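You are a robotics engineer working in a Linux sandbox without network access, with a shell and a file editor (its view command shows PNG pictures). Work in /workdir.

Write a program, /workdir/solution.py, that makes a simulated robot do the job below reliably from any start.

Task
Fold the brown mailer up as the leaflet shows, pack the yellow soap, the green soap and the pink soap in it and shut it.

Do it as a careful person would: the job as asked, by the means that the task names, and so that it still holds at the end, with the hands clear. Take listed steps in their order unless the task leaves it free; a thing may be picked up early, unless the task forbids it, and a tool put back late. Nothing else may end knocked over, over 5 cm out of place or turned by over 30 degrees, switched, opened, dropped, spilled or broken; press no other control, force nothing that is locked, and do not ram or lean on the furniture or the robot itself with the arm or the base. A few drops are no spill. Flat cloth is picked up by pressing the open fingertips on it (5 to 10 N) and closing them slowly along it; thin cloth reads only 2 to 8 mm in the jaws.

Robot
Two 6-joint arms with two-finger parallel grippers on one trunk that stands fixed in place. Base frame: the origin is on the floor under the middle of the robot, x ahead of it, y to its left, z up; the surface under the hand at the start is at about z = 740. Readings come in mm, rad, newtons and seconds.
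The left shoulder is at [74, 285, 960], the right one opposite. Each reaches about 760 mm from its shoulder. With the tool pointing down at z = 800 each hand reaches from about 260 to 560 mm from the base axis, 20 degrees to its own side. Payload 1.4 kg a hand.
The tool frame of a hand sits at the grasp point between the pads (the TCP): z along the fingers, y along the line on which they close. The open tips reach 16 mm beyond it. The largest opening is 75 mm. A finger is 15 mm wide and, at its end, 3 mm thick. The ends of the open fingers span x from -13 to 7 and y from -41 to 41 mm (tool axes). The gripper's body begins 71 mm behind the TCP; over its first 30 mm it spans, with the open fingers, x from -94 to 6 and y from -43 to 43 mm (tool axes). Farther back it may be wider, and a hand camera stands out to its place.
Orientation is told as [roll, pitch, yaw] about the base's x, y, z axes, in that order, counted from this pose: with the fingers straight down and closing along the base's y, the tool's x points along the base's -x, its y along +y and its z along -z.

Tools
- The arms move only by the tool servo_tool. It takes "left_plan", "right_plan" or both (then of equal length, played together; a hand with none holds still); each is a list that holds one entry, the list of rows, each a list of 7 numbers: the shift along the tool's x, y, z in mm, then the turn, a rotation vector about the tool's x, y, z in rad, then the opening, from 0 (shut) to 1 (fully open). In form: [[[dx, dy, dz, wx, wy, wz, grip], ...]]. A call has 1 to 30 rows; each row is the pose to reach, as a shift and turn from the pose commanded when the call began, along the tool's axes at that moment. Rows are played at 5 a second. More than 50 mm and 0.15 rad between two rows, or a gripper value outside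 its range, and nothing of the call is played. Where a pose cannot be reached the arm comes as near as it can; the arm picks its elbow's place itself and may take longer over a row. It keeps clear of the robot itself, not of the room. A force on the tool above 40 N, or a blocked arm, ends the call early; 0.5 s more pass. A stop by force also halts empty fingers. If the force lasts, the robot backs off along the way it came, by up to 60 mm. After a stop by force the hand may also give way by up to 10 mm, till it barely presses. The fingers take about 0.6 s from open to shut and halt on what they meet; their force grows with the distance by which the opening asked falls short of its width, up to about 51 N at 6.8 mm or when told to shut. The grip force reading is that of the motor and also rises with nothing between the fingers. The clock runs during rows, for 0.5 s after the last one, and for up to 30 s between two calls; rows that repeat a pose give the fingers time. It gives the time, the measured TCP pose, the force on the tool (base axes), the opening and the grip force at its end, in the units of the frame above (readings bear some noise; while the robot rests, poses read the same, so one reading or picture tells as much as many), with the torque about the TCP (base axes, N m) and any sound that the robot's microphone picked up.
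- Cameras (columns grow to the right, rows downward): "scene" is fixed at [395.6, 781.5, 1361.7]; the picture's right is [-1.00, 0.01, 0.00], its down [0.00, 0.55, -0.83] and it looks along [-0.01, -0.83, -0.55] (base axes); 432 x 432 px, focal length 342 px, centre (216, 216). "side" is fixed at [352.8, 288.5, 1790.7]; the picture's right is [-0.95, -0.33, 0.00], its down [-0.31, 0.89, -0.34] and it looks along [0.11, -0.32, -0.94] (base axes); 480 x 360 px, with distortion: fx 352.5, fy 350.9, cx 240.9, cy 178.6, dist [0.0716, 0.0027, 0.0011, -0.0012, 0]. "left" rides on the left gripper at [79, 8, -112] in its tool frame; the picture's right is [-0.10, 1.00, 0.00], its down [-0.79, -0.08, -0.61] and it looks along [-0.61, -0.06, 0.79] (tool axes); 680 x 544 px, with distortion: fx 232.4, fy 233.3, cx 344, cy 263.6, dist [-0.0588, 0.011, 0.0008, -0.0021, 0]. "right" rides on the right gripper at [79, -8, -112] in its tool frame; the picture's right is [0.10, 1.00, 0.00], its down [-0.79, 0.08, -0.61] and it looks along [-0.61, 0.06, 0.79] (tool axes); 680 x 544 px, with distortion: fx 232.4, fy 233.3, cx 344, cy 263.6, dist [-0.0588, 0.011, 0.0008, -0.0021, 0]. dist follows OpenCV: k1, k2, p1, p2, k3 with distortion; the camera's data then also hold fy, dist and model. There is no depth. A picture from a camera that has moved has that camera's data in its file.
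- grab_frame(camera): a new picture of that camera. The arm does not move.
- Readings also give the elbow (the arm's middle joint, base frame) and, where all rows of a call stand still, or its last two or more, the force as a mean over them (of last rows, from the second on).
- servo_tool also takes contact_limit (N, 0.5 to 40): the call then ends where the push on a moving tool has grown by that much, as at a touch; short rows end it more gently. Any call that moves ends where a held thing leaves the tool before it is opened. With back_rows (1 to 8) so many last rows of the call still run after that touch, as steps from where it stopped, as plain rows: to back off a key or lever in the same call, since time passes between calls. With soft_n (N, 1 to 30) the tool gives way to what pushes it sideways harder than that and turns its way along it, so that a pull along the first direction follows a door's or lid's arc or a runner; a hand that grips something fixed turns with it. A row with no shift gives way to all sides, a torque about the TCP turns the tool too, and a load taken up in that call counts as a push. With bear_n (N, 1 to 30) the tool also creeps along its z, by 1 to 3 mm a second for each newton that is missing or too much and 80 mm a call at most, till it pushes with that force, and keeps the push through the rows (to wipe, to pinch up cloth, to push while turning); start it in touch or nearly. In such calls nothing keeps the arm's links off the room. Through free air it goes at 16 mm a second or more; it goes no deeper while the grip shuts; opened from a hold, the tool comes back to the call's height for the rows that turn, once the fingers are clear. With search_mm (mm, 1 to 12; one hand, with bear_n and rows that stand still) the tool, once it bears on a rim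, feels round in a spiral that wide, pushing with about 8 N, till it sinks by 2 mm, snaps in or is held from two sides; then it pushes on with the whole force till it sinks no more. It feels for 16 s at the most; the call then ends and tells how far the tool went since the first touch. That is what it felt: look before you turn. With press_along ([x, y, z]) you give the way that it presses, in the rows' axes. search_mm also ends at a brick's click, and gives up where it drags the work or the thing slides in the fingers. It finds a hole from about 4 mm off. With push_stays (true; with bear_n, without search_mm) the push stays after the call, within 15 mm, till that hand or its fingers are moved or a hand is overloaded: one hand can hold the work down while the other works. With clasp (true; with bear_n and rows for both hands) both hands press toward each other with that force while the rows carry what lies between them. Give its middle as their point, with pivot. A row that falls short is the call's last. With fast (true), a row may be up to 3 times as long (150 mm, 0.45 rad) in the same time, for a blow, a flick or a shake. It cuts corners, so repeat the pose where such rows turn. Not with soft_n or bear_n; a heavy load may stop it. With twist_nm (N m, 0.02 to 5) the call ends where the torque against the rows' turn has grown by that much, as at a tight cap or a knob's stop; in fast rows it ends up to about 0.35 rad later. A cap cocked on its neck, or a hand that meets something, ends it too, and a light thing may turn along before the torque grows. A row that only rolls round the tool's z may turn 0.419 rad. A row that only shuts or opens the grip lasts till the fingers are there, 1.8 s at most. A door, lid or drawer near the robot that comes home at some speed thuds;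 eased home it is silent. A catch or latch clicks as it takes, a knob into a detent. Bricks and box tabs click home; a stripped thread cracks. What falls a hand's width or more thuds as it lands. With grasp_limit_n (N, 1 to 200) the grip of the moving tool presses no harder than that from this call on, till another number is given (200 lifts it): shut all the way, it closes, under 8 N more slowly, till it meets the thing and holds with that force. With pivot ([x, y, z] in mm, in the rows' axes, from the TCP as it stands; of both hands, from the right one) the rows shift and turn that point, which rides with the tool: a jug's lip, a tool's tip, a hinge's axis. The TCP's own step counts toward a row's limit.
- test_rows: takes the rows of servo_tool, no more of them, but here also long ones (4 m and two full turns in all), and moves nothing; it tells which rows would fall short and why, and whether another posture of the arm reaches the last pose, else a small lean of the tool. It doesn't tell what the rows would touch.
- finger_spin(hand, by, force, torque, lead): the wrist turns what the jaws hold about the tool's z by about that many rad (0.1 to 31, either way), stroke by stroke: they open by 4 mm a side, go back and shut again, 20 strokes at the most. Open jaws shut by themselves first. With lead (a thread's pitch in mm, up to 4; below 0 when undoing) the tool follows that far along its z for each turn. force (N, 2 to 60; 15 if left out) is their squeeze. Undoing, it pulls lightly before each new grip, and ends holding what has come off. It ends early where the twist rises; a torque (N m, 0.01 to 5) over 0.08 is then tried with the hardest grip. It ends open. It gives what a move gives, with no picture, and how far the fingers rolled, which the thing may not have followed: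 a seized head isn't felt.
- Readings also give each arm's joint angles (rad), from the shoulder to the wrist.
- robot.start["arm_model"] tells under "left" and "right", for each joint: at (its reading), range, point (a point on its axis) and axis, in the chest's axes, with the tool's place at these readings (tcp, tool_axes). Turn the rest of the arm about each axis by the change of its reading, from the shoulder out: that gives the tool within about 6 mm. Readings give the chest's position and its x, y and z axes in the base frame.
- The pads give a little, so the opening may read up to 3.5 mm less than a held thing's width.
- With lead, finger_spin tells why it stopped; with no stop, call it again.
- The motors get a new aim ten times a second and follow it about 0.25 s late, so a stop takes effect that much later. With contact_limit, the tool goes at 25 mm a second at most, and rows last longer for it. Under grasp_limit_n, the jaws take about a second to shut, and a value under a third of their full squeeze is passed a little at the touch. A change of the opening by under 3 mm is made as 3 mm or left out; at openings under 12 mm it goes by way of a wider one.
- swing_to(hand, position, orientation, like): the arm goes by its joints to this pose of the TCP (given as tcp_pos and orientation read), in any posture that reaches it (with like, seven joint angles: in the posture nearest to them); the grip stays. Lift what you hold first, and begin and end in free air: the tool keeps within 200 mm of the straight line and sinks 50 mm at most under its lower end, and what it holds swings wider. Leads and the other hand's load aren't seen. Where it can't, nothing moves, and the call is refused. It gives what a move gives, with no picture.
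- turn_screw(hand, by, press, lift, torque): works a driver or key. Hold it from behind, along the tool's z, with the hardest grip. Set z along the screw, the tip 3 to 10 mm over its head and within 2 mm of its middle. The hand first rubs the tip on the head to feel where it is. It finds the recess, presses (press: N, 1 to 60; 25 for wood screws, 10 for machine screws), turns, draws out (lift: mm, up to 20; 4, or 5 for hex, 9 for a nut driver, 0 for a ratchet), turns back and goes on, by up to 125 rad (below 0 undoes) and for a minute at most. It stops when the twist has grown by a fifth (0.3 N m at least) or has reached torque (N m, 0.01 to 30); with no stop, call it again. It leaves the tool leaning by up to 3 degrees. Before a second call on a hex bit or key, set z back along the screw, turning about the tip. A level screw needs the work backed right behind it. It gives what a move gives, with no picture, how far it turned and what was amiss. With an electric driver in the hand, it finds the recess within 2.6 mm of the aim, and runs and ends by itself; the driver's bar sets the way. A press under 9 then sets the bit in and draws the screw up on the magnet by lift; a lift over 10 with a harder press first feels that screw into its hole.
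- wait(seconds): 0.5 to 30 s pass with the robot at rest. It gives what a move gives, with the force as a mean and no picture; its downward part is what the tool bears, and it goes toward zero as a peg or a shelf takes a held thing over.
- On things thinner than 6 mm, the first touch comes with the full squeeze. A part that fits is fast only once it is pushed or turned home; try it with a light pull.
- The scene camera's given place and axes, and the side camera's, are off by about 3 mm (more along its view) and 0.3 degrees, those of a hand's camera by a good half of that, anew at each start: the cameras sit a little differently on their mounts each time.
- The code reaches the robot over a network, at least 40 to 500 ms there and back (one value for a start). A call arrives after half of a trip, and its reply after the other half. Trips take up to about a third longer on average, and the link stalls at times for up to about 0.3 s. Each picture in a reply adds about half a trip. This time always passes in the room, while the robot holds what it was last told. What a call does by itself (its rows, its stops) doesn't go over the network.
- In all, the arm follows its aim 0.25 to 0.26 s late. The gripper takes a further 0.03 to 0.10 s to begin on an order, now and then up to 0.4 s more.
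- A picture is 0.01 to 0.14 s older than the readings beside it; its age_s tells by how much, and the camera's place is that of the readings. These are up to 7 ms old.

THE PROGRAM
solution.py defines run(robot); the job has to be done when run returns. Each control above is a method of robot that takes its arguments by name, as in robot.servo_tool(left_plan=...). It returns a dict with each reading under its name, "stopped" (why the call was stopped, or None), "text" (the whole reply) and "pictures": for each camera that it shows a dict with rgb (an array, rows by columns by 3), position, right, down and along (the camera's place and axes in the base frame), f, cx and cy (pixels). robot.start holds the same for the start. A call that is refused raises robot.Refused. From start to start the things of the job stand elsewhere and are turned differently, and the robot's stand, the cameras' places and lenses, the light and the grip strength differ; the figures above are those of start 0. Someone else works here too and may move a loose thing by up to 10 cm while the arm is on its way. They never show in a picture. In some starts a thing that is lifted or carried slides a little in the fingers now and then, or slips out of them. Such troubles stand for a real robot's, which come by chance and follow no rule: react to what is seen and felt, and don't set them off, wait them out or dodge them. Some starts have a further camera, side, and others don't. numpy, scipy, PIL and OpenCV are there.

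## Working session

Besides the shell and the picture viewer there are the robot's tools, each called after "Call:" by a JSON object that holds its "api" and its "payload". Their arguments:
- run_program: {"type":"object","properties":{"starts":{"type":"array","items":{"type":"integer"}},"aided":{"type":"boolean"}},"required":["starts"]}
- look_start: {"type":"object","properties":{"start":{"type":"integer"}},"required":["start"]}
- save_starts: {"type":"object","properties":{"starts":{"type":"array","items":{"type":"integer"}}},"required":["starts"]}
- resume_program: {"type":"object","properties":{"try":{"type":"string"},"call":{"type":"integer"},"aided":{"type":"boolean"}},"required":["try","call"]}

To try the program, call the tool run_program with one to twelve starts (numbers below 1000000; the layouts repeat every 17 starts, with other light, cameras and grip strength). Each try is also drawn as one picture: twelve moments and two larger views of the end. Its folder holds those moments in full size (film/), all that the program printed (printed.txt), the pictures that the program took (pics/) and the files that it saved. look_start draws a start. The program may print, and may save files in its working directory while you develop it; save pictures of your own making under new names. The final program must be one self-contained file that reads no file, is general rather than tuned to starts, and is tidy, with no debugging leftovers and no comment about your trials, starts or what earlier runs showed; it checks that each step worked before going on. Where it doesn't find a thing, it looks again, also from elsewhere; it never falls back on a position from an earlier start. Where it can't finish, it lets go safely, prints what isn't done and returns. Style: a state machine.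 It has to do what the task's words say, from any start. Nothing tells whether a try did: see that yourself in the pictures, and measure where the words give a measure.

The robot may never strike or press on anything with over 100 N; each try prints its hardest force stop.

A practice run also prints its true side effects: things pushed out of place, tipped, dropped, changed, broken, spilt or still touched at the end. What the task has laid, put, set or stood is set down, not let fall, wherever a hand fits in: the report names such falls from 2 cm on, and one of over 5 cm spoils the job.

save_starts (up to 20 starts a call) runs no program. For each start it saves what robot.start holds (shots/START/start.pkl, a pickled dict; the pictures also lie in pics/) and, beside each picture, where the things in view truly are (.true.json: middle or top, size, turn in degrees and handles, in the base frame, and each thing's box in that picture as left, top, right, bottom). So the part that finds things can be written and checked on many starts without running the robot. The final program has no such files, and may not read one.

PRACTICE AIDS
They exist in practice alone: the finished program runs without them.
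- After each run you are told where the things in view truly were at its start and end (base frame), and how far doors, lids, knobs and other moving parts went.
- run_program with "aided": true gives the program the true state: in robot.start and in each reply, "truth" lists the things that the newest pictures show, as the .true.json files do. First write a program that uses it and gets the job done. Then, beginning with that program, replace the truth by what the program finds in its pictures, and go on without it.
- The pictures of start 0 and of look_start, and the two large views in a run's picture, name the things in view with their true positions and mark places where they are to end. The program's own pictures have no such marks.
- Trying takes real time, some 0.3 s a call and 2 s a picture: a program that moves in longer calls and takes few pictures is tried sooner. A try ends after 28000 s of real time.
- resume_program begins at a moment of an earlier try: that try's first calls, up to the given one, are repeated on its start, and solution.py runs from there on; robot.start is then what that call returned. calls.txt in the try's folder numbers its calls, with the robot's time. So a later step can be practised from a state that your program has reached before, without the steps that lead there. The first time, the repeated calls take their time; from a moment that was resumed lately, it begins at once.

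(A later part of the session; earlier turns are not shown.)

```bash
cd /workdir && cat src/p6_job.py
```

```text
# ----------------------------------------------------------------------------------------- the job

class State(Enum):
    """The states; each value names the method that carries it out."""
    RECOVER = 'recover'
    FIND = 'find'
    FIND_SOAP = 'find_soap'
    MOVE_SOAP = 'move_soap'
    STAND_UP = 'stand_up'
    CENTRE = 'centre'
    BACK_EAR = 'fold_back_ear'
    BACK_WALL = 'raise_back_wall'
    FRONT_WALL = 'raise_front_wall'
    FRONT_EAR = 'fold_front_ear'
    SIDE_WALL = 'roll_side_wall'
    PACK = 'pack'
    CREASE_WINGS = 'crease_wings'
    CREASE_TUCK = 'crease_tuck'
    WINGS_IN = 'put_wings_in'
    TUCK_IN = 'put_tuck_in'
    PRESS_HOME = 'press_home'
    DONE = 'done'


class Job(Hands):
    """The state machine. Every state begins and ends with both hands clear above the mailer."""

    TRIES = 4
    SOAP_LEAN = 27  # the lean of a grip that keeps the hand clear of the upright lid

    def __init__(self, robot):
        super().__init__(robot)
        self.found = self.troubled = False
        self.home = self.first_home = None
        self.soaps = {}  # the poses of those on the mat
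        self.packed = {}  # the x of each in the mailer
        self.lifted = None  # the last one that was in a hand
        self.tries = Counter()

    def run(self):
        state, *subject = step = self.decide()
        while state is not State.DONE and self.tries[step] < self.TRIES:
            self.tries[step] += 1
            self.carry_out(state, subject)
            state, *subject = step = self.decide()
        print('The mailer is folded, packed and shut.' if state is State.DONE else f'Not done: {self.left_to_do()}.')

    def carry_out(self, state, subject):
        self.arms.heard = ''
        try:
            getattr(self, state.value)(*subject)
            self.survey()
        except (Trouble, self.robot.Refused) as trouble:
            self.note_trouble(state, trouble)
        else:
            self.troubled = False
            del self.tries[State.RECOVER, ]

    def note_trouble(self, state, trouble):
        print(f'Trouble in {state.name}: {trouble}')
        self.troubled = True

    def left_to_do(self):
        folding = ['folding the walls'] * any(('outer', side) not in self.model.locked for side in BOTH)
        packing = [f'packing the {name} soap' for name in SOAP_HUES if name not in self.packed]
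        return ', '.join(folding + packing + ['shutting the lid'])

    def decide(self):
        """The next state and its subject, from what the model shows."""
        angle, walls = self.model.angle, [side for side in BOTH if ('outer', side) not in self.model.locked]
        if not self.found:
            return State.FIND,
        if self.troubled:
            return State.RECOVER,
        if angle('floor') > 8:
            return State.STAND_UP,
        for name, soap in self.soaps.items():
            awkward = self.awkward(soap, 18 if self.tries[State.PACK, name] else 14)
            if (self.crowds(soap) if walls else awkward) and self.tries[State.MOVE_SOAP, name] < self.TRIES:
                return State.MOVE_SOAP, name
        if max(angle(('outer', side)) for side in BOTH) < 25:
            flat = bool(angle('back') < 25)
            if self.off(self.first_home if flat else self.home) and self.tries[State.CENTRE, flat] < self.TRIES:
                return State.CENTRE, flat
            for side in BOTH:
                if flat and angle(('back_ear', side)) < 82:
                    return State.BACK_EAR, side
            if flat:
                return State.BACK_WALL,
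            if angle('front') < 72:
                return State.FRONT_WALL,
        for side in walls:
            if angle(('front_ear', side)) < 82 and angle(('outer', side)) < 25:
                return State.FRONT_EAR, side
        if walls:
            holder = self.nearer_hand()
            return State.SIDE_WALL, max(walls, key=lambda side: angle(('outer', side)) - 10 * (side == holder))
        for name in SOAP_HUES:
            if name not in self.packed:
                return State.PACK if name in self.soaps else State.FIND_SOAP, name
        if angle('lid') < 34:
            if min(angle(('wing', side)) for side in BOTH) < 45:
                return State.CREASE_WINGS,
            return (State.CREASE_TUCK,) if angle('tuck') < 45 else (State.WINGS_IN,)
        if angle('lid') < (70 if angle('tuck') < 82 else 56):
            return State.TUCK_IN,
        return (State.PRESS_HOME,) if angle('lid') < 86 else (State.DONE,)

    # ---- looking round

    def survey(self):
        """Takes the hands to where they wait, and looks with both."""
        place, tries = on_table(*np.clip(self.model.place[:2, 3], (360, -70), (440, 70))), self.tries[State.RECOVER, ]
        self.move(BOTH, Way(LOOKOUTS[tries - 1] if tries > 1 else READY, place=place), grip=WIDEST, grasp_limit_n=200)
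        for side in sorted(self.arms.adrift):
            self.arms.swing(side, self.arms.goal[side])
        self.note_soaps(self.look(BOTH, slid=6, least=0.46 - 0.03 * tries, farthest=np.inf))
        self.model.note_rest()

    def recover(self):
        """Puts back a soap that is still held, lets go, draws the hands out, and doubts every loose crease."""
        for side, load in list(self.load.items()):
            if self.holds_soap(side):
                with suppress(Trouble):
                    self.rise(side, 0 if norm(apply(self.real(side), TIP)[:2]) > 200 else 95)
                    self.put_down(side, load.lean, load.origin, apply(self.real(side), TIP)[2] - 5)
        self.load.clear()
        self.pinching.clear()
        for side in BOTH:
            with suppress(Trouble):
                self.jaws(side, max(40, self.arms.width(side) + 10), grasp_limit_n=200)
                self.move(side, backed(self.real(side), 45), step=20)
            with suppress(Trouble):
                self.rise(side, 130)
        self.model = self.model.sprung_back()

    def fixed_views(self):
        cameras = [camera for camera in self.robot.start['pictures'] if camera not in SIDE_NAME.values()]
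        return [self.view_of(self.picture(camera)) for camera in cameras]

    def find(self):
        """Finds the blank and the soaps, and chooses where to work. Each try looks from another place."""
        lookout = LOOKOUTS[self.tries[State.FIND, ] - 1]
        for side in BOTH:
            self.arms.swing(side, self.for_arm(side, Way(lookout, place=on_table(*HOME)))[0])
        self.jaws(BOTH, WIDEST)
        views = []
        for side in BOTH:
            picture = self.picture(SIDE_NAME[side])
            mount, seen = find_mount(View(picture, side), self.arms.width(side))
            self.mount[side] = mount if seen > 0.4 else self.mount[side]
            views.append(self.view_of(picture, side))
        fixed = self.fixed_views()
        place, fit = max(find_blank(fixed), find_blank(views), key=lambda found: found[1])
        if fit < 0.3:
            raise Trouble('the blank is not seen')
        self.model = Model(place)
        views = self.look(BOTH, farthest=np.inf) + fixed
        self.note_soaps(views)
        self.choose_home(views)
        self.found = True

    def note_soaps(self, views, least=0.8):
        """Notes where the soaps are that these pictures show. The nearest view counts."""
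        place, seen = self.model.place, []
        for view in views:
            lost = {self.lifted} & SOAP_HUES.keys() - self.soaps.keys() - self.packed.keys()
            for name, soap in find_soaps(view, lost, place, least).items():
                if self.model.locked and in_mailer(place, soap[:3, 3]):  # it has slipped and fallen in
                    self.note_packed(name, apply(inv(place), soap[:3, 3])[0])
            view.hide(map(apply, self.model.frames, OUTLINE))
            seen += [(norm(soap[:3, 3] - view.eye) * (1 if view.side else 0.4), name, soap)
                     for name, soap in find_soaps(view, SOAP_HUES.keys() - self.packed.keys(), place, least).items()]
        for _, name, soap in sorted(seen, key=lambda item: -item[0]):
            if name not in self.packed:
                self.soaps[name] = soap

    def note_packed(self, name, x):
        self.packed[name] = x
        self.model.cover_floor()

    def choose_home(self, views):
        """Where the mailer is worked on: midway between the soaps, and short of what stands behind the flat blank."""
        ys = [soap[1, 3] for soap in self.soaps.values()]
        left, right = min([y for y in ys if y > 0], default=300), max([y for y in ys if y < 0], default=-300)
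        y = np.clip((left + right) / 2, -20, 20)
        far = max(apply(self.model.place, outline)[:, 0].max() for outline in OUTLINE)
        while far < 660 and on_mat(views, far + 20, y, 0, 100) > 0.85:
            far += 10
        self.home, self.first_home = on_table(HOME[0], y), on_table(np.clip(far - 273, 300, 360), y)

    def check(self, name, least):
        """Raises Trouble unless the last look has shown a crease bent this far, on a floor that lies flat."""
        if self.model.angle(name) < least or self.model.angle('floor') > 8:
            raise Trouble(f'the crease {name} is not bent as it should be')

    def off(self, home, slack=1):
        distance, angle = apart(self.model.place, home)
        return distance > 22 * slack or angle > 7 * slack

    # ---- placing the mailer

    def stand_up(self):
        """Presses a blank that has toppled backward down onto its floor again, by a side strip."""
        def on_strip(angle, clear=0):
            return from_front(apply(about(BACK_CREASE, EX, -angle), (140, -15, HALF)) + clear * EZ, 15, 15)

        side, angle = min(BOTH, key=lambda side: self.model.angle(('outer', side))), self.model.angle('floor')
        self.move(side, on_strip(angle, 70), on_strip(angle, 20), grip=0)
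        self.move(side, *map(on_strip, np.linspace(angle, 0, 8)), step=6, hold=3)
        self.move(side, on_strip(0, 8), step=2)
        self.rise(side, 130)
        self.model.expect('floor', 0)

    def centre(self, flat):
        """Slides the mailer to its place under two fingertips."""
        start, goal = self.model.place, self.first_home if flat else self.home
        press = 3.5 + 1.5 * self.tries[State.CENTRE, flat]
        spots = np.array([(x, y, 0) for x in range(-210, 211, 10) for y in range(-100, 200, 10)], float)
        spots = spots[(panel_at(spots[:, None] + 24 * np.vstack([np.eye(3), -np.eye(3)])) != 255).all(1)]
        if any(self.model.angle(name) > 8 for name in INDEX):
            spots = spots[(np.abs(spots[:, 0]) > 145) & (np.abs(spots[:, 1]) < 25)]

        def finger(side, z, force=0):
            wanted = (390, -130 * side, TABLE)
            spot = min(spots, key=lambda p: sum(norm(apply(T, p) - wanted) ** 2 for T in (start, goal)))
            return Way(from_front((0, 0, z), 8), force=-force * EZ, place=on_table(*apply(start, spot)[:2]))

        def tips():
            return np.array([apply(self.true_pose(side), TIP) for side in BOTH])

        def drag(side):
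            now, tip = self.model.place, apply(self.true_pose(side), TIP)
            shifts = [apply(between(now, goal, share) @ inv(now), tip) - tip for share in np.linspace(0, 1, 9)]
            return [Way(self.held(side), force=-press * EZ, place=shifted(now, *shift[:2])) for shift in shifts]

        self.move(BOTH, lambda side: [finger(side, 100), finger(side, 22)], grip=0)
        self.look(BOTH)
        if apart(self.model.place, start)[0] > 12:
            return
        self.move(BOTH, lambda side: [finger(side, 1.5), finger(side, 0, press)], step=8)
        for _ in range(3):
            before = tips()
            self.move(BOTH, drag, step=14)
            expected = carried(before, tips()) @ self.model.place
            self.model.put(expected, 10, 5)
            self.look(BOTH, free=False, farthest=80)
            if not self.off(goal, 0.6) or self.off(expected):
                break
        self.move(BOTH, lambda side: [Way(self.real(side), force=-2 * EZ),
                                      shifted(self.real(side), z=10), shifted(self.real(side), z=100)])

    def carry_home(self, sides):
        """Slides the mailer to its place with hands that grip it."""
        if apart(self.model.place, self.home)[0] > 8 or apart(self.model.place, self.home)[1] > 3:
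            self.move(sides, lambda side: [Way(shifted(self.held(side), z=z), place=place)
                                           for z, place in ((2, None), (2, self.home), (0, self.home))], step=18)
            self.model.put(self.home, 6, 3)

    # ---- front and back walls, and their ears

    def pin(self, side, T, force):
        """Holds the blank down with the shut fingertips. Returns the Way that does so."""
        way = Way(shifted(T, z=-1), force=-force * EZ)
        self.move(side, T, way, step=7)
        return way

    def push_flap(self, side, pin, ways, step):
        """One hand goes through these Ways, while the one that pins the blank pushes back."""
        holding = self.held(-side)
        back = [Way(holding, force=pin.force + way.force * (1, -1, 0)) for way in ways]
        self.move(BOTH, lambda hand: ways if hand == side else back, step=step)

    def fold_flap(self, side, pin, name, finger, crease, length, force, slant, lowest):
        """With a fingertip under a raised flap, folds it far over, so that it springs back to upright.

        The finger begins with this slant, and with its tip at the height `lowest`.
        """
        first = np.clip(self.model.angle(name), 12, 60)
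        under = np.clip((length * sin(first) - lowest) / cos(slant), 9, 0.36 * length)

        def lifting(a):
            lean = np.interp(a, (35, 70), (slant, 20))
            z = max(length * sin(a) - under * cos(lean), lowest)
            return finger(crease + length * cos(a) - under * sin(lean), z, lean, -0.6 * force, 0.25 * force)

        def pressing(a, f):
            reach, lean = 0.77 * length, np.interp(a, (90, 150), (20, 10))
            out, z = crease + reach * cos(a) + HALF * sin(a), reach * sin(a) - HALF * cos(a)
            return finger(out, z, lean, -f * sin(a), f * cos(a))

        self.push_flap(side, pin, [lifting(a) for a in np.linspace(first, 70, 10)], 10)
        self.model.expect(name, 50, 25)
        self.look(side, free=False)
        if self.model.angle(name) < 35:
            self.move(side, finger(crease + length + 8, 75, 15))
            return
        over = [pressing(a, force * np.interp(a, (78, 156), (0.5, 1))) for a in np.linspace(78, 156, 7)]
        self.push_flap(side, pin, over, 12)
        self.arms.wait(5)
        off = [pressing(135, force / 3), pressing(112, 0), pressing(90, 0), finger(crease + 14, 90, 10)]
        self.push_flap(side, pin, off, 20)
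        self.model.expect(name, 85, 22)

    def fold_back_ear(self, side):
        """Pries an ear up by its cut edge till it leaves room for a fingertip, and then folds it."""
        ear, length, spot = ('back_ear', side), 48.2, from_front((55, 76, HALF), 10)
< truncated lines 308-475 >
...(20, 40, 15, 0), (32, 35, 22, 0), (45, 30, 28, 30), (60, 25, 28, 60)
        self.move(side, *(roller(under_strip(a, a / 5, a / 5, 40), *rest) for a, *rest in lifting), step=14)
        self.expect_strip(side, 66, 7, 6, 7)
        self.look(side, slid=5, tipped=1)
        self.check(('outer', side), 45)
        rising = ((73, 14, 16, 42), 25, 66), ((82, 18, 30, 42), 25, 66), ((88, 22, 45, 40), 27, 64)
        self.move(side, *(roller(under_strip(*strip), lean, grip=grip) for strip, lean, grip in rising), OVER_WALL,
                  step=14, contact_limit=16)
        self.expect_strip(side, 90, 60, 14, 8)

    def raise_curled_strip(self, side):
        """A strip that was rolled before has to be pushed by its outer wall, or it would land on the ears."""
        first = min(self.model.angle(('outer', side)), 80)
        self.move(-side, Way(self.held(-side), force=-8 * EZ), step=12)
        self.move(side, behind_wall(first, 35, 70), behind_wall(first, 35, 25), grip=WIDEST)
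        self.look(side, slid=5)
        self.move(side, behind_wall(first, 20), *map(behind_wall, np.linspace(first, 84, 5)), OVER_WALL,
                  step=14, contact_limit=16)
        self.model.expect(('outer', side), 86, 7)

    def click_home(self, side):
        """Pinches a rolled wall and strokes it downward, harder each time, till its tabs click."""
        for squeeze in (8, 9, 12, 14):
            if 'heard: click' not in self.arms.heard:
                self.move(side, roller((90, 22), grip=14), grip=14, hold=1, grasp_limit_n=200, may_stop=True)
                self.move(side, self.held(side), grip=0, hold=3, grasp_limit_n=squeeze)
                self.move(side, shifted(self.held(side), z=-13), step=4, hold=1, may_stop=True)
        if 'heard: click' in self.arms.heard:
            self.model.lock(side)

    def expect_strip(self, side, outer, top, inner, sd):
        for name, angle in (('outer', outer), ('top', top), ('inner', inner)):
            self.model.expect((name, side), angle, sd)

    # ---- soaps

    def hand_for(self, soap):
        return RIGHT if soap[1, 3] < self.home[1, 3] else LEFT

    def ease_at(self, soap, lean):
        side = self.hand_for(soap)
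        return min(ease(side, self.model.as_read(side, soap @ on_soap(lean, z))) for z in (0, 45))

    def crowds(self, soap, room=280):
        """Whether a soap lies where the blank or a hand will be."""
        x, y = soap[:2, 3]
        return np.hypot(x - np.clip(x, self.first_home[0, 3], self.home[0, 3]), y - self.home[1, 3]) < room

    def awkward(self, soap, margin):
        """Whether a soap can't be taken with the grip that packing needs."""
        return self.ease_at(soap, self.SOAP_LEAN) < margin

    def find_soap(self, name):
        """Looks for a soap with the fixed cameras, then with the hands from several places."""
        least = 0.85 - 0.06 * self.tries[State.FIND_SOAP, name]
        self.note_soaps(self.fixed_views())
        lookouts = [Way(from_front((60, -10, 150), 10, 5)), Way(from_side((250, 0, 190)), place=on_table(340, 0)),
                    Way(from_front((320, 0, 190), 0, 5), place=on_table(400, 0))]
        for way in lookouts:
            for side in BOTH:
                if name not in self.soaps.keys() | self.packed.keys():
                    self.move(side, way)
                    self.note_soaps([self.snap(side)], least)
                    self.move(side, Way(READY, place=self.home))

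    def take(self, name, lean, margin):
        """Lifts a soap off the mat, if the arm has this margin there. Returns the hand, and where the soap lay."""
        soap = self.soaps[name]
        side = self.hand_for(soap)
        for z, y in ((120, 15), (45, 0), (45, 0), (45, 0)):
            self.move(side, Way(on_soap(lean, z, y), place=soap), grip=WIDEST)
            aim, soap = soap, self.see_soap(side, name, soap)
            if self.hand_for(soap) != side or self.ease_at(soap, lean) < margin:
                raise Trouble(f'the {name} soap lies elsewhere now')
            if z < 100 and apart(aim, soap)[0] < 12:
                break
        self.move(side, Way(on_soap(lean), place=soap), step=15, contact_limit=15, may_stop=True)
        seen = self.see_soap(side, name, soap)
        if norm((seen - soap)[:2, 3]) > 12 or apart(seen, soap)[1] > 15:
            raise Trouble(f'the {name} soap has moved')
        self.move(side, self.held(side), grip=0, hold=2, grasp_limit_n=10)
        del self.soaps[name]
        if not self.holds_soap(side):
            raise Trouble(f'the {name} soap is not in the fingers')
        self.lifted = name
        self.load[side] = Load(apply(inv(on_soap(lean)), SOAP_CORNERS * 1.15), lean, soap)
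        clear = shifted(soap, x=max(0, 370 - soap[0, 3]))  # nearer the trunk the camera has no room to turn
        self.move(side, *(Way(on_soap(lean, CARRY), place=place) for place in (soap, clear)), step=25)
        return side, soap

    def see_soap(self, side, name, near):
        """A soap's pose from a hand's camera: of its two like ones, that which is turned about as `near` is."""
        self.arms.wait(0.5)
        self.arms.settle(side)
        self.meant[side] = self.arms.goal[side]
        del self.soaps[name]
        seen = find_soaps(self.snap(side), [name], self.model.place, 0.6).get(name)
        if seen is None or apart(seen, near)[0] > 140:
            raise Trouble(f'the {name} soap is not where it was')
        self.soaps[name] = seen
        return min(both_ways(seen), key=lambda soap: apart(soap, near)[1])

    def holds_soap(self, side):
        return 36 < self.arms.width(side) < 47

    def move_soap(self, name):
        """Moves a soap to free mat, where it is out of the way and easy to take."""
        views = self.fixed_views() + [self.snap(side) for side in BOTH]
        self.note_soaps(views)
        soap, lean = max(((soap, lean) for soap in both_ways(self.soaps[name]) for lean in (0, 8, 16, 27)),
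                         key=lambda grip: min(self.ease_at(*grip), 15) + 3 * grip[0][0, 1] - grip[1] / 20)
        side = self.hand_for(soap)
        spots = [on_table(x, -side * y, z=TABLE) for x in range(340, 561, 15) for y in range(270, 430, 12)]
        spots = [spot for spot in spots if not self.crowds(spot, 302) and not self.awkward(spot, 22)]

        def merit(spot):
            others = [apart(spot, other)[0] for key, other in self.soaps.items() if key != name]
            free = max(on_mat(views, *spot[:2, 3], 55, 50) + 0.3 * (apart(spot, soap)[0] < 60), 0.5)
            return min(free, 0.95) + min([*others, 110]) / 100 - apart(spot, soap)[0] / 2000

        spot = max(spots, key=merit)
        self.soaps[name] = soap
        side, start = self.take(name, lean, 0)
        spot[2, 3] = start[2, 3]
        self.put_down(side, lean, spot)
        self.rise(side, 130)
        self.note_soaps([self.snap(side)])

    def put_down(self, side, lean, spot, height=CARRY):
        """Carries a soap to a spot on the mat, and sets it down."""
        self.move(side, *(Way(on_soap(lean, z), place=spot) for z in (height, CARRY)), step=25)
        self.move(side, Way(on_soap(lean, -6), place=spot), step=10, contact_limit=8, may_stop=True)
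        self.load.clear()
        self.jaws(side, WIDEST, grasp_limit_n=200)

    def pack(self, name):
        """Sets a soap down in the third of the mailer that is most free."""
        side, start = self.take(name, self.SOAP_LEAN, 10)
        slot = max((1, 0, -1), key=lambda slot: min([45, *(abs(53 * slot * side - x) for x in self.packed.values())]))
        lean = -10 * slot

        def above(z, y=0):
            grip = pose(turn(EY, lean)) @ on_soap(self.SOAP_LEAN)
            return shifted(grip, 53 * slot, 4 + y, HALF + 0.35 * abs(lean) + z)

        aside = max(0, 160 - 53 * slot)
        self.move(side, shifted(above(CARRY, -25), x=aside + 30), shifted(above(85, -25), x=aside),
                  above(85, -20), above(74, -6), step=30)
        self.look(side)
        self.move(side, above(30), above(-3), step=15, contact_limit=8, may_stop=True)
        if not self.holds_soap(side) or apply(self.real(side), TIP)[2] > 32:
            raise Trouble(f'the {name} soap did not go in')
        self.load.clear()
        self.jaws(side, 50)
        self.note_packed(name, 53 * slot * side)
        self.move(side, above(30), above(70, -8), above(110, -25))

    # ---- the lid

    def crease_wings(self):
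        """Takes the lid by both wings, and creases one after the other."""
        def wings(right, left):
            self.move(BOTH, lambda side: [shifted(on_wing(a), z=-1) for a in (right if side == RIGHT else left)])

        now = {side: self.model.angle(('wing', side)) for side in BOTH}
        self.move(BOTH, lambda side: [shifted(backed(on_wing(now[side]), 85), y=-25), backed(on_wing(now[side]), 52)],
                  grip=40)
        self.look(BOTH)
        self.move(BOTH, lambda side: [on_wing(now[side])], step=18)
        self.pinch(BOTH)
        self.carry_home(BOTH)
        wings(np.linspace(now[RIGHT], 120, 11), np.linspace(now[LEFT], 35, 11))
        self.arms.wait(2)
        wings(np.linspace(120, 35, 9), np.linspace(35, 120, 9))
        self.arms.wait(2)
        wings(np.linspace(35, 62, 6), np.linspace(120, 62, 6))
        for side in BOTH:
            self.model.expect(('wing', side), 60, 12)
        self.let_go(BOTH, distance=70)

    def crease_tuck(self):
        """The left hand holds the lid by a wing, and the right one turns the tuck."""
        wing, lid, tuck = (self.model.angle(name) for name in (('wing', LEFT), 'lid', 'tuck'))
        self.move(BOTH, lambda side: [backed(on_tuck(lid, tuck) if side == RIGHT else on_wing(wing, lid), clear)
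                                      for clear in (85, 60)], grip=40)
        self.look(BOTH)
        wing, lid, tuck = (self.model.angle(name) for name in (('wing', LEFT), 'lid', 'tuck'))

        def bend(angles, **options):
            self.move(BOTH, lambda side: [on_tuck(*pair) if side == RIGHT else shifted(on_wing(wing, pair[0]), z=-1)
                                          for pair in angles], **options)

        bend([(lid, tuck)], step=20)
        self.pinch(BOTH)
        bend(np.linspace((lid, tuck), (-30, 112), 11), step=25)
        self.arms.wait(3)
        bend([(-20, 95), (-10, 75), (0, 62)], step=25)
        self.model.expect('lid', 0, 7)
        self.model.expect('tuck', 58, 12)
        self.let_go(BOTH, distance=70)

    def put_wings_in(self):
        """Both hands squeeze the wings in and lower the lid between the side walls; then one creases the lid."""
        def pushing(angle, clear=0):
            return poke(on_lid(angle, 84, 15) + clear * EZ, 18, 10)

        lid, tuck = self.model.angle('lid'), self.model.angle('tuck')
        self.move(BOTH, round_wing(lid, tuck, 160, 26, 75, 20), round_wing(lid, tuck, 124, 26, 64, 12))
        self.look(BOTH)
        lid, tuck = self.model.angle('lid'), self.model.angle('tuck')
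        self.move(BOTH, round_wing(lid, tuck, 105, 30, 64, 10), round_wing(lid, tuck, 88, 33, 64, 6), step=10)
        for side in BOTH:
            self.model.expect(('wing', side), 92, 7)
        self.look(BOTH)
        self.move(BOTH, *(round_wing(max(angle, lid + 2), tuck + bend, 87, 32, 62, clear) for angle, bend, clear
                          in ((lid, 4, -2), (12, 10, -3), (25, 14, -3.5), (42, 16, -3.5))), step=12)
        self.model.expect('lid', 42, 9)
        self.model.expect('tuck', tuck + 12, 9)
        self.move(RIGHT, shifted(self.held(RIGHT), 10, -8, 14), shifted(self.held(RIGHT), 10, -25, 30))
        self.move(RIGHT, pushing(42, 35))
        self.look(RIGHT, slid=6)
        self.check('lid', 27)
        self.move(RIGHT, pushing(40), pushing(48), step=10)
        self.move(LEFT, shifted(self.held(LEFT), 20, z=10), shifted(self.held(LEFT), 110, -20, 40))
        self.move(RIGHT, *map(pushing, np.linspace(52, 78, 5)), step=10, contact_limit=20)
        self.arms.wait(3)
        self.move(RIGHT, pushing(65), pushing(55), pushing(45), pushing(42, 35), step=15)
        self.model.expect('lid', 46, 10)
        self.model.expect('tuck', tuck, 9)

    def put_tuck_in(self):
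        """The left hand backs the mailer, and the right one draws the tuck in behind the front wall."""
        def backing(y, z):
            return poke((0, WALL_Y + y, WALL_HEIGHT + z), 48, -12)

        def at_tuck(lid, tuck, away, clear=0):
            return fork(*apply(tuck_frame(lid, tuck), (0, HALF + clear, 42))[1:], away, 70)

        def draw(*ways):
            self.move(RIGHT, *(way._replace(place=aim) for way in ways), step=8, contact_limit=22)

        self.move(RIGHT, poke((30, -85, 160), 15, 25))
        self.move(LEFT, shifted(backing(22, 45).pose, x=60), backing(22, 15), grip=0)
        self.look(LEFT)
        self.move(LEFT, backing(16, -14), backing(2, -14), step=15)
        self.move(RIGHT, at_tuck(self.model.angle('lid'), self.model.angle('tuck'), 25, 22), grip=70)
        self.look(RIGHT)
        lid, aim = min(self.model.angle('lid'), 49), self.model.place
        draw(at_tuck(self.model.angle('lid'), self.model.angle('tuck') + 5, 25))
        for tuck in (88, 106, 119, 119, 119, 119):  # both soft arms give way, so the aim goes beyond the mailer
            way = at_tuck(lid, tuck, 35 - tuck / 7.5)
            draw(way)
            self.model.expect('lid', lid + 1, 6)
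            self.model.expect('tuck', tuck - 6, 9)
            self.look(RIGHT, slid=6, free=False)
            _, short, low = np.clip(way.pose[:3, 3] - self.real(RIGHT)[:3, 3], -8, 8)
            if tuck == 119 and short < 3:
                break
            aim = aim @ pose(None, (0, 1.4 * short, 0.5 * low))
        aim = between(aim, self.model.place, 0.3)
        draw(fork(-34, 88, 16, 56), fork(-35, 85, 13, 42))
        self.model.expect('lid', 52, 7)
        self.model.expect('tuck', 128, 10)
        self.look(RIGHT, slid=5, free=False)
        self.move(RIGHT, fork(-40, 76, 12, 40, 3), fork(-44, 73, 11, 42, 5), fork(-58, 74, 9, 56, 5), step=8)
        self.move(LEFT, *(shifted(self.held(LEFT), *shift) for shift in ((0, 15, 5), (60, 20, 60), (160, -20, 80))))
        self.move(RIGHT, fork(-72, 72, 4, 58, 5), step=8)
        self.move(RIGHT, shifted(self.held(RIGHT), y=-12, z=70), step=20)
        self.model.expect('lid', 65, 12)
        self.model.expect('tuck', 90, 20)

    def press_home(self):
        lid = self.model.angle('lid')
        self.move(RIGHT, poke(on_lid(lid, 82) + 50 * EZ, 12, 8), poke(on_lid(lid, 82) + 20 * EZ, 12, 8))
        self.look(RIGHT)
        self.move(RIGHT, *(poke(on_lid(angle, 82), 12, 8) for angle in np.linspace(lid, 90, 4)),
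                  poke(on_lid(90, 82, clear=-8), 12, 8), step=8, hold=2, contact_limit=20, may_stop=True)
        self.rise(RIGHT, 150)
        self.model.expect('lid', 86, 9)
        self.model.expect('tuck', 92, 6)


def run(robot):
    Job(robot).run()
```

```bash
cd /workdir && sed -n 1,330p src/p3_sight.py
```

```text
# ---------------------------------------------------------------------------------------- pictures

SOAP_SIZE = vec(42, 64, 17)
SOAP_CORNERS = np.array([(x, y, z) for x in (-0.5, 0.5) for y in (-0.5, 0.5) for z in (0, 1)]) * SOAP_SIZE
# Each soap's range of hues, its least saturation, and that where the picture is overexposed.
SOAP_HUES = {'yellow': (24, 75, 0.28, 0.18), 'green': (80, 175, 0.17, 0.07), 'pink': (292, 376, 0.15, 0.035)}


class View:
    """A picture and its camera. `place` is the camera's pose, and `side` names the hand that carries it."""

    def __init__(self, picture, side=None):
        self.side = side
        self.place = pose(orthonormal(np.c_[picture['right'], picture['down'], picture['along']]), picture['position'])
        self.focal = vec(picture['f'], picture.get('fy', picture['f']))
        self.centre = vec(picture['cx'], picture['cy'])
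        self.lens = np.array(picture.get('dist', np.zeros(5)), float)
        self.colour = cv2.GaussianBlur(picture['rgb'].astype(np.float32), (0, 0), 0.6)
        self.hidden = np.zeros(self.colour.shape[:2], np.uint8)
        red, green, blue = np.moveaxis(self.colour, 2, 0)
        self.hue, saturation, value = np.moveaxis(cv2.cvtColor(self.colour / 255, cv2.COLOR_RGB2HSV), 2, 0)
        self.saturation = saturation * (value > 0.1)
        total = red + blue + 12
        self.mat = (blue - red > 0.07 * total) & (green - blue < 0.03 * total)
        self.card = (self.hue > 15) & (self.hue < 62) & (self.saturation > 0.2)
        self.pale = (saturation < 0.45) & (value > 0.1) & ~self.mat

    @property
    def eye(self):
        return self.place[:3, 3]

    def coloured(self, name):
        """The saturation where the picture has a soap's hue, and where that is enough for the soap."""
        low, high, *least = SOAP_HUES[name]
        tint = self.saturation * ((self.hue - low) % 360 < high - low) * (self.hidden == 0)
        return tint, tint > np.interp(self.colour.max(2), (238, 250), least)

    def card_on_mat(self):
        """The card within the mat's outline; beyond that, wood and flooring look much the same."""
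        patches = cv2.findNonZero(cv2.morphologyEx(self.mat.astype(np.uint8), cv2.MORPH_OPEN, np.ones((15, 15))))
        if patches is None:
            return self.card
        return self.card & (cv2.fillConvexPoly(np.zeros_like(self.hidden), cv2.convexHull(patches), 1) > 0)

    def depth(self, points):
        return (points - self.eye) @ self.place[:3, 2]

    def project(self, points):
        seen = (points - self.eye) @ self.place[:3, :3]
        x, y = np.moveaxis(seen[..., :2] / np.maximum(seen[..., 2:], 1e-3), -1, 0)
        k1, k2, p1, p2, k3 = self.lens
        r2 = np.minimum(x * x + y * y, 9)
        k = 1 + r2 * (k1 + r2 * (k2 + r2 * k3))
        bent = [x * k + 2 * p1 * x * y + p2 * (r2 + 2 * x * x), y * k + p1 * (r2 + 2 * y * y) + 2 * p2 * x * y]
        return np.stack(bent, -1) * self.focal + self.centre

    def spread_out(self, mask, grid):
        """A mask of the picture as it lies on these points."""
        ahead = self.depth(grid) > 0.45 * norm(grid - self.eye, axis=-1)
        return sample(mask.astype(np.float32), self.project(grid)) * ahead

    def flatten(self, pixels):
        """Pixels as points of the plane one unit in front of the camera."""
        matrix = np.array([(self.focal[0], 0, self.centre[0]), (0, self.focal[1], self.centre[1]), (0, 0, 1)])
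        pixels = np.asarray(pixels, float).reshape(-1, 1, 2)
        return cv2.undistortPointsIter(pixels, matrix, self.lens, None, None, (3, 20, 1e-6)).reshape(-1, 2)

    def on_plane(self, pixels, height):
        rays = np.insert(self.flatten(pixels), 2, 1, axis=1) @ self.place[:3, :3].T
        return self.eye + rays * ((height - self.eye[2]) / np.minimum(rays[:, 2:], -0.01))

    def hide(self, solids):
        """Marks what these convex solids cover as not seen."""
        layer = np.zeros_like(self.hidden)
        for corners in solids:
            corners = corners[self.depth(corners) > 5]
            if len(corners) > 2:
                pixels = np.clip(self.project(corners), -2000, 3000).astype(np.int32)
                cv2.fillConvexPoly(layer, cv2.convexHull(pixels), 1)
        self.hidden |= cv2.dilate(layer, np.ones((5, 5), np.uint8))
        for mask in (self.mat, self.card, self.pale):
            mask &= self.hidden == 0

    def gradient(self, points, normals):
        """How far each point's image moves along its normal for a millimetre along each axis."""
        moved = self.project(points + 0.1 * np.eye(3)[:, None]) - self.project(points)
        return 10 * (moved * normals).sum(2).T

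    def normals(self, points, along, out):
        """Where edges lie in the picture, their normals there (toward `out`), and the pixels to a millimetre."""
        pixels = self.project(points)
        tangent = self.project(points + along) - pixels
        scale = norm(tangent, axis=1)
        normals = tangent[:, ::-1] * (1, -1) / np.maximum(scale, 1e-6)[:, None]
        return pixels, normals * np.sign(dots(self.project(points + 0.2 * out) - pixels, normals))[:, None], scale


def dots(a, b):
    return (a * b).sum(-1)


def sample(image, pixels, outside=0):
    pixels = pixels.astype(np.float32)
    return cv2.remap(image, pixels[..., 0], pixels[..., 1], cv2.INTER_LINEAR, borderValue=outside)


def nominal_mount(side):
    axes = [(0.0977 * side, -0.787, -0.6092), (0.9952, 0.0771 * side, 0.0598 * side), (0, -0.6122, 0.7907)]
    return pose(orthonormal(np.array(axes)), (79, -8 * side, -112))


def find_mount(view, width):
    """The hand camera's pose on its gripper, from the outline of the open fingers; and the share of that seen."""
    outer_z, inner_z = np.arange(12, -45, -4.0), np.arange(10, -22, -4.0)
    outer_y = np.interp(-outer_z, (-12, 8, 12, 44), (2.88, 6.45, 7.25, 20.66))
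    inner_x = (-9.2, -12.9, -16.3, -19.1, -21.7, -24.1, -26.5, -29.4)
    edges = []
    for s in (-1, 1):
        y = s * width / 2 - 0.2
        edges += [((6.8, y + s * thick, z), (0, s * slope, 1), (0, s, 0))
                  for z, thick, slope in zip(outer_z, outer_y, np.gradient(outer_y, outer_z))]
        edges += [((x, y, z), (0.8, 0, 1), -EX) for x, z in zip(inner_x, inner_z)]
        edges += [((6.3, y + s * 1.1, 15.4), EY, EZ)] * 2
    points, along, out = np.moveaxis(np.array(edges, float), 1, 0)
    view.place, shift = nominal_mount(view.side), np.zeros(3)
    for reach in (7, 4, 2):
        pixels, normals, _ = view.normals(points, along / 2, out)
        steps = np.arange(-reach - 2, reach + 2.01, 0.1)
        light = sample(view.colour.sum(2), pixels[:, None] + normals[:, None] * steps[:, None])
        rise = gaussian_filter1d(light, 6, axis=1, order=1)[:, 20:-20] * 10
        offset, clarity = steps[20:-20][rise.argmax(1)], np.clip(rise.max(1) / 40, 0, 1) ** 2
        J, change = -view.gradient(points, normals), np.zeros(3)
        for softness in (3, 2, 1, 0.5, 0.5):
            weight = clarity / (1 + ((offset - J @ change) / softness) ** 2)
            change = np.linalg.solve(J.T * weight @ J + 0.02 * np.eye(3), J.T @ (weight * offset) - 0.02 * shift)
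        shift += change
        view.place = shifted(view.place, *change)
    return view.place, weight.mean()


def mesh(xs, ys, z):
    return np.stack(np.meshgrid(xs, ys, [z], indexing='ij'), -1)[:, :, 0]


def mean_under(image, stencil):
    return cv2.filter2D(image, -1, (stencil / stencil.sum()).astype(np.float32), borderType=cv2.BORDER_CONSTANT)


def find_blank(views):
    """The flat blank's pose from any pictures of the table, and how well it fits (1 at best)."""
    grid = mesh(np.arange(-100, 1000, 4.0), np.arange(-600, 600, 4.0), TABLE + 2)
    card = sum(view.spread_out(view.card, grid) for view in views)
    mat = sum(view.spread_out(view.mat, grid) for view in views)
    card, mat = (card, mat) / np.maximum(card + mat, 1)
    stencil, found = mesh(*[np.arange(-312, 313, 4.0)] * 2, 0), []
    for yaw in range(-180, 180, 4):
        inside = (panel_at(stencil @ turn(EZ, yaw)) != 255).astype(np.float32)
        ring = cv2.dilate(inside, np.ones((9, 9))) - inside
        score = mean_under(card - 2 * mat, inside) + mean_under(mat - card, ring)
        best = np.unravel_index(score.argmax(), score.shape)
        found.append((on_table(*grid[best][:2], yaw), score[best] / 2))
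    return max(found, key=lambda item: item[1])


def on_mat(views, x, y, half_x, half_y):
    """The share of the table round (x, y) that some picture shows as bare mat."""
    grid = mesh(x + np.arange(-half_x, half_x + 1, 5), y + np.arange(-half_y, half_y + 1, 5), TABLE)
    return np.max([view.spread_out(view.mat, grid) for view in views], axis=0).mean()


def both_ways(soap):
    return soap, soap @ pose(turn(EZ, 180))


def in_mailer(place, points):
    return (np.abs(apply(inv(place), points)[..., :2]) < (EAR_X, WALL_Y)).all(-1)


def spot_soap(view, name, place):
    """The likeliest pose for a soap on the mat or in the mailer at `place`, and how well it fits (1 at best).

    A soap is known by its two coloured ends and the pale label between them.
    """
    grid = mesh(np.arange(180, 760, 3.0), np.arange(-560, 560, 3.0), TABLE + SOAP_SIZE[2])
    tint, vivid, pale, mat = (view.spread_out(image, grid) for image in (*view.coloured(name), view.pale, view.mat))
    free = np.maximum(mat, in_mailer(place, grid))
    stencil, found = mesh(*[np.arange(-60, 61, 3.0)] * 2, 0), []
    for yaw in range(-180, 0, 10):
        x, y, _ = np.moveaxis(stencil @ turn(EZ, yaw), -1, 0)
        label, *ends = ((np.abs(x) < 19) & (np.abs(y - at) < half) for at, half in ((0, 17), (-27, 4), (27, 4)))
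        score, label_tint = mean_under(pale, label), mean_under(tint, label)
        for end in ends:
            score *= mean_under(vivid, end) * np.clip(2.2 - 2.6 * label_tint / (mean_under(tint, end) + 0.001), 0, 1)
        ring = np.abs(np.maximum(np.abs(x) - 21, np.abs(y) - 32) - 12) < 6
        score = np.cbrt(np.abs(score)) * np.minimum(1, 0.2 + 2 * mean_under(free, ring))
        score *= np.clip(1.1 - 3 * mean_under(mat, label), 0, 1)
        best = np.unravel_index(score.argmax(), score.shape)
        found.append((on_table(*grid[best][:2], yaw, TABLE), score[best]))
    return max(found, key=lambda item: item[1])


def fit_soap(view, guess):
    """A soap's pose (origin under its middle, y pointing away), from where its outline meets the mat."""
    hull = cv2.convexHull(view.project(apply(guess, SOAP_CORNERS * (1.3, 1.2, 1.2))).astype(np.int32))
    near = cv2.fillConvexPoly(np.zeros_like(view.hidden), hull, 1)
    body = cv2.morphologyEx((~view.mat).astype(np.uint8), cv2.MORPH_OPEN, np.ones((3, 3))) & near
    rims = cv2.findContours(body, cv2.RETR_EXTERNAL, cv2.CHAIN_APPROX_NONE)[0]
    rim = max(rims, key=len, default=np.zeros((0, 1, 2), int))[:, 0]
    rim = rim[cv2.dilate(view.mat.astype(np.uint8), np.ones((3, 3)))[rim[:, 1], rim[:, 0]] > 0]
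    if len(rim) < 20:
        return guess
    flat, distance, to_camera = view.flatten(rim[::1 + len(rim) // 100]), norm(guess[:3, 3] - view.eye), inv(view.place)

    def place(x):
        return pose(turn(EZ, x[3]) @ guess[:3, :3], guess[:3, 3] + x[:3])

    def misfit(x):
        corners = apply(to_camera @ place(x), SOAP_CORNERS)
        sides = ConvexHull(corners[:, :2] / corners[:, 2:]).equations
        doubt = (5, 5, 3 if view.side else 0.1, 6)
        return np.r_[(flat @ sides[:, :2].T + sides[:, 2]).max(1) * distance, x / doubt]

    soap = place(least_squares(misfit, np.zeros(4), loss='soft_l1', max_nfev=30).x)
    return max(both_ways(soap), key=lambda way: way[0, 1])


def find_soaps(view, names, place, least=0.8):
    """The poses of those of the named soaps that a picture shows."""
    spots = {name: spot_soap(view, name, place) for name in names}
    return {name: fit_soap(view, guess) for name, (guess, fit) in spots.items() if fit > least}


# ------------------------------------------------------------------------------ following the mailer

Edges = namedtuple('Edges', 'panel point pixel normal offset weight')
SCORE = attrgetter('score')
FROM_AFAR, FROM_NEAR = (24, 16, 10, 6, 4, 3), (10, 6, 4, 3)  # how many pixels away a fit seeks edges, round by round


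def likeliest(favourite, others, lead=0):
    """The best-scored of these models; another has to beat the favourite by more than `lead`."""
    return max(favourite, *others, key=lambda model: model.score + lead * (model is favourite))


def visible_rim(view, frames, shown):
    """Of the rim samples in `shown`, those that a camera should see: cut edges, and creases that are bent.

    Returns their panels, places, pixels, normals and scales, whether card lies beyond them, and
    whether the picture is sure to get darker across them.
    """
    own, other = frames[RIM_PANEL], frames[RIM_NEXT]
    point = np.einsum('nij,nj->ni', own[:, :3, :3], RIM_POINT) + own[:, :3, 3]
    out, onward = (np.einsum('nij,nj->ni', frame[:, :3, :3], RIM_OUT) for frame in (own, other))
    along, distance = np.cross(own[:, :3, 2], out), norm(view.eye - point, axis=1)
    sight = (view.eye - point) / distance[:, None]
    facing, other_facing = dots(own[:, :3, 2], sight), dots(other[:, :3, 2], sight)
    face, other_face = own[:, :3, 2] * np.sign(facing)[:, None], other[:, :3, 2] * np.sign(other_facing)[:, None]
    crease, bend = RIM_NEXT != RIM_PANEL, dots(out, onward)
    outline = crease & (facing * other_facing < 0)
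    in_front = outline & (dots(onward, face) > 0)  # the panel beyond the crease hides this one
    face[in_front], facing[in_front], out[in_front] = other_face[in_front], other_facing[in_front], -onward[in_front]
    edge_on = ~crease & (np.abs(facing) < 0.12) & (dots(out, sight) > 0.3)  # only the cut shows
    out[edge_on] = face[edge_on] = -face[edge_on]
    both_seen, brow = crease & ~outline, np.cross(along, sight)
    brow *= (np.sign(dots(brow, out)) / np.maximum(norm(brow, axis=1), 0.01))[:, None]
    mitre = (face + other_face) / np.clip(1 + dots(face, other_face), 1, 2)[:, None]
    point = point + HALF * np.where(outline[:, None], brow, np.where(both_seen[:, None], mitre, face))

    def hits(points):
        t = cast(frames, view.eye, points)
        t[RIM_PANEL, np.arange(len(points))] = t[RIM_NEXT, np.arange(len(points))] = np.inf
        return t.min(0)

    pixel, normal, scale = view.normals(point, along, out)
    good = shown & (hits(point) > 1 - 1 / distance) & (edge_on | (np.abs(facing) > 0.12)) & (scale > 0.12)
    good &= (view.depth(point) > 0.4 * distance) & (pixel > 3).all(1) & (pixel + 4 < view.hidden.shape[::-1]).all(1)
    sharp = (bend < cos(30)) & (np.abs(other_facing) > 0.2) & (RIM_PANEL != 0)
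    good &= ~crease | np.where(outline, bend < cos(12), sharp)
    on_card = np.isfinite(hits(point + 5 * out)) | both_seen | ((RIM_PANEL == 0) & ~crease)
    cut_pixels = dots(out, sight) * view.focal[0] / distance * 2 * HALF
    cut_shows = ~crease & ~edge_on & (cut_pixels > 0.8) & (face[:, 2] > out[:, 2])
    return [a[good] for a in (RIM_PANEL, point, pixel, normal, scale, on_card, cut_shows)]


def find_edges(view, frames, shown, reach):
    """For each visible edge of the model, the four likeliest edges of the picture within `reach` pixels."""
    panel, point, pixel, normal, scale, on_card, cut_shows = visible_rim(view, frames, shown)
    if not len(panel):
        return Edges(panel, point, pixel, normal, np.zeros((0, 4)), np.zeros((0, 4)))
    steps = np.arange(-reach - 4, reach + 4.01, 0.5)
    line = pixel[:, None] + normal[:, None] * steps[:, None]
    aside = (normal[:, ::-1] * (-1, 1) * np.clip(scale, 0.6, 2)[:, None])[:, None]
    colour = sum(sample(view.colour, line + k * aside) for k in (-1, 0, 1)) / 3
    red, blue = colour[..., 0], colour[..., 2]
    warmth = (red - blue) / (red + blue + 20)
    level = np.maximum(red[:, 3:-13], red[:, 13:-3]) + 25
    drop, chill, glare = (-2 * gaussian_filter1d(tone, 1.2, axis=1, order=1)[:, 8:-8] / level
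                          for tone in (red - 0.35 * blue, 0.55 * (red - blue), -blue))
    beyond = np.minimum(warmth[:, 13:-3], warmth[:, 16:])
    to_mat = np.clip((0.02 - beyond) / 0.08, 0, 1)
    to_pale = np.clip((warmth[:, 3:-13] - beyond - 0.04) / 0.08, 0, 1) * (1 - to_mat)
    score = np.where(on_card[:, None], np.where(cut_shows[:, None], drop, 0.7 * np.abs(drop)),
                     np.maximum(np.maximum(drop, chill) * (0.4 + 1.6 * to_mat), 0.4 * glare * to_pale))
    score = score * np.clip((warmth[:, 3:-13] - 0.03) / 0.08, 0, 1)
    free = cv2.dilate(sample(view.hidden, line, 1), np.ones((1, 9)))[:, 8:-8] == 0
    peak = np.zeros_like(free)
    peak[:, 1:-1] = (score[:, 1:-1] >= score[:, :-2]) & (score[:, 1:-1] > score[:, 2:])
    score = np.sqrt(np.clip(score / 0.15, 0, 1)) * (free & peak & (score > 0.02))
    best, seen = np.argsort(-score, axis=1)[:, :4], free[:, free.shape[1] // 2]
    offset, weight = steps[8:-8][best], np.take_along_axis(score, best, 1)
    return Edges(*(a[seen] for a in (panel, point, pixel, normal, offset, weight)))


def silhouette(view, frames):
    """Where the model has card in a picture, in cells of 4 by 4 pixels."""
    mask = np.zeros(view.hidden[::4, ::4].shape, np.uint8)
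    for frame, outline in zip(frames, OUTLINE):
        corners = apply(frame, outline)
        corners = corners[view.depth(corners) > 0.3 * norm(corners - view.eye, axis=1)]
        if len(corners) > 2:
            cv2.fillPoly(mask, [np.round(view.project(corners) * 4).astype(np.int32)], 1, shift=4)
    return cv2.erode(mask, np.ones((2, 2))) > 0


class Model:
    """What is known of the mailer and of the hands' true places, with its covariance.

    The state holds the mailer's place and its turn about x, y and z, the creases' angles, and for each
    arm two errors of its readings: one that stays (an offset at each joint, and a shift of the whole arm),
    and one that comes and goes as the arm moves (a shift and a turn in the tool's frame).
```

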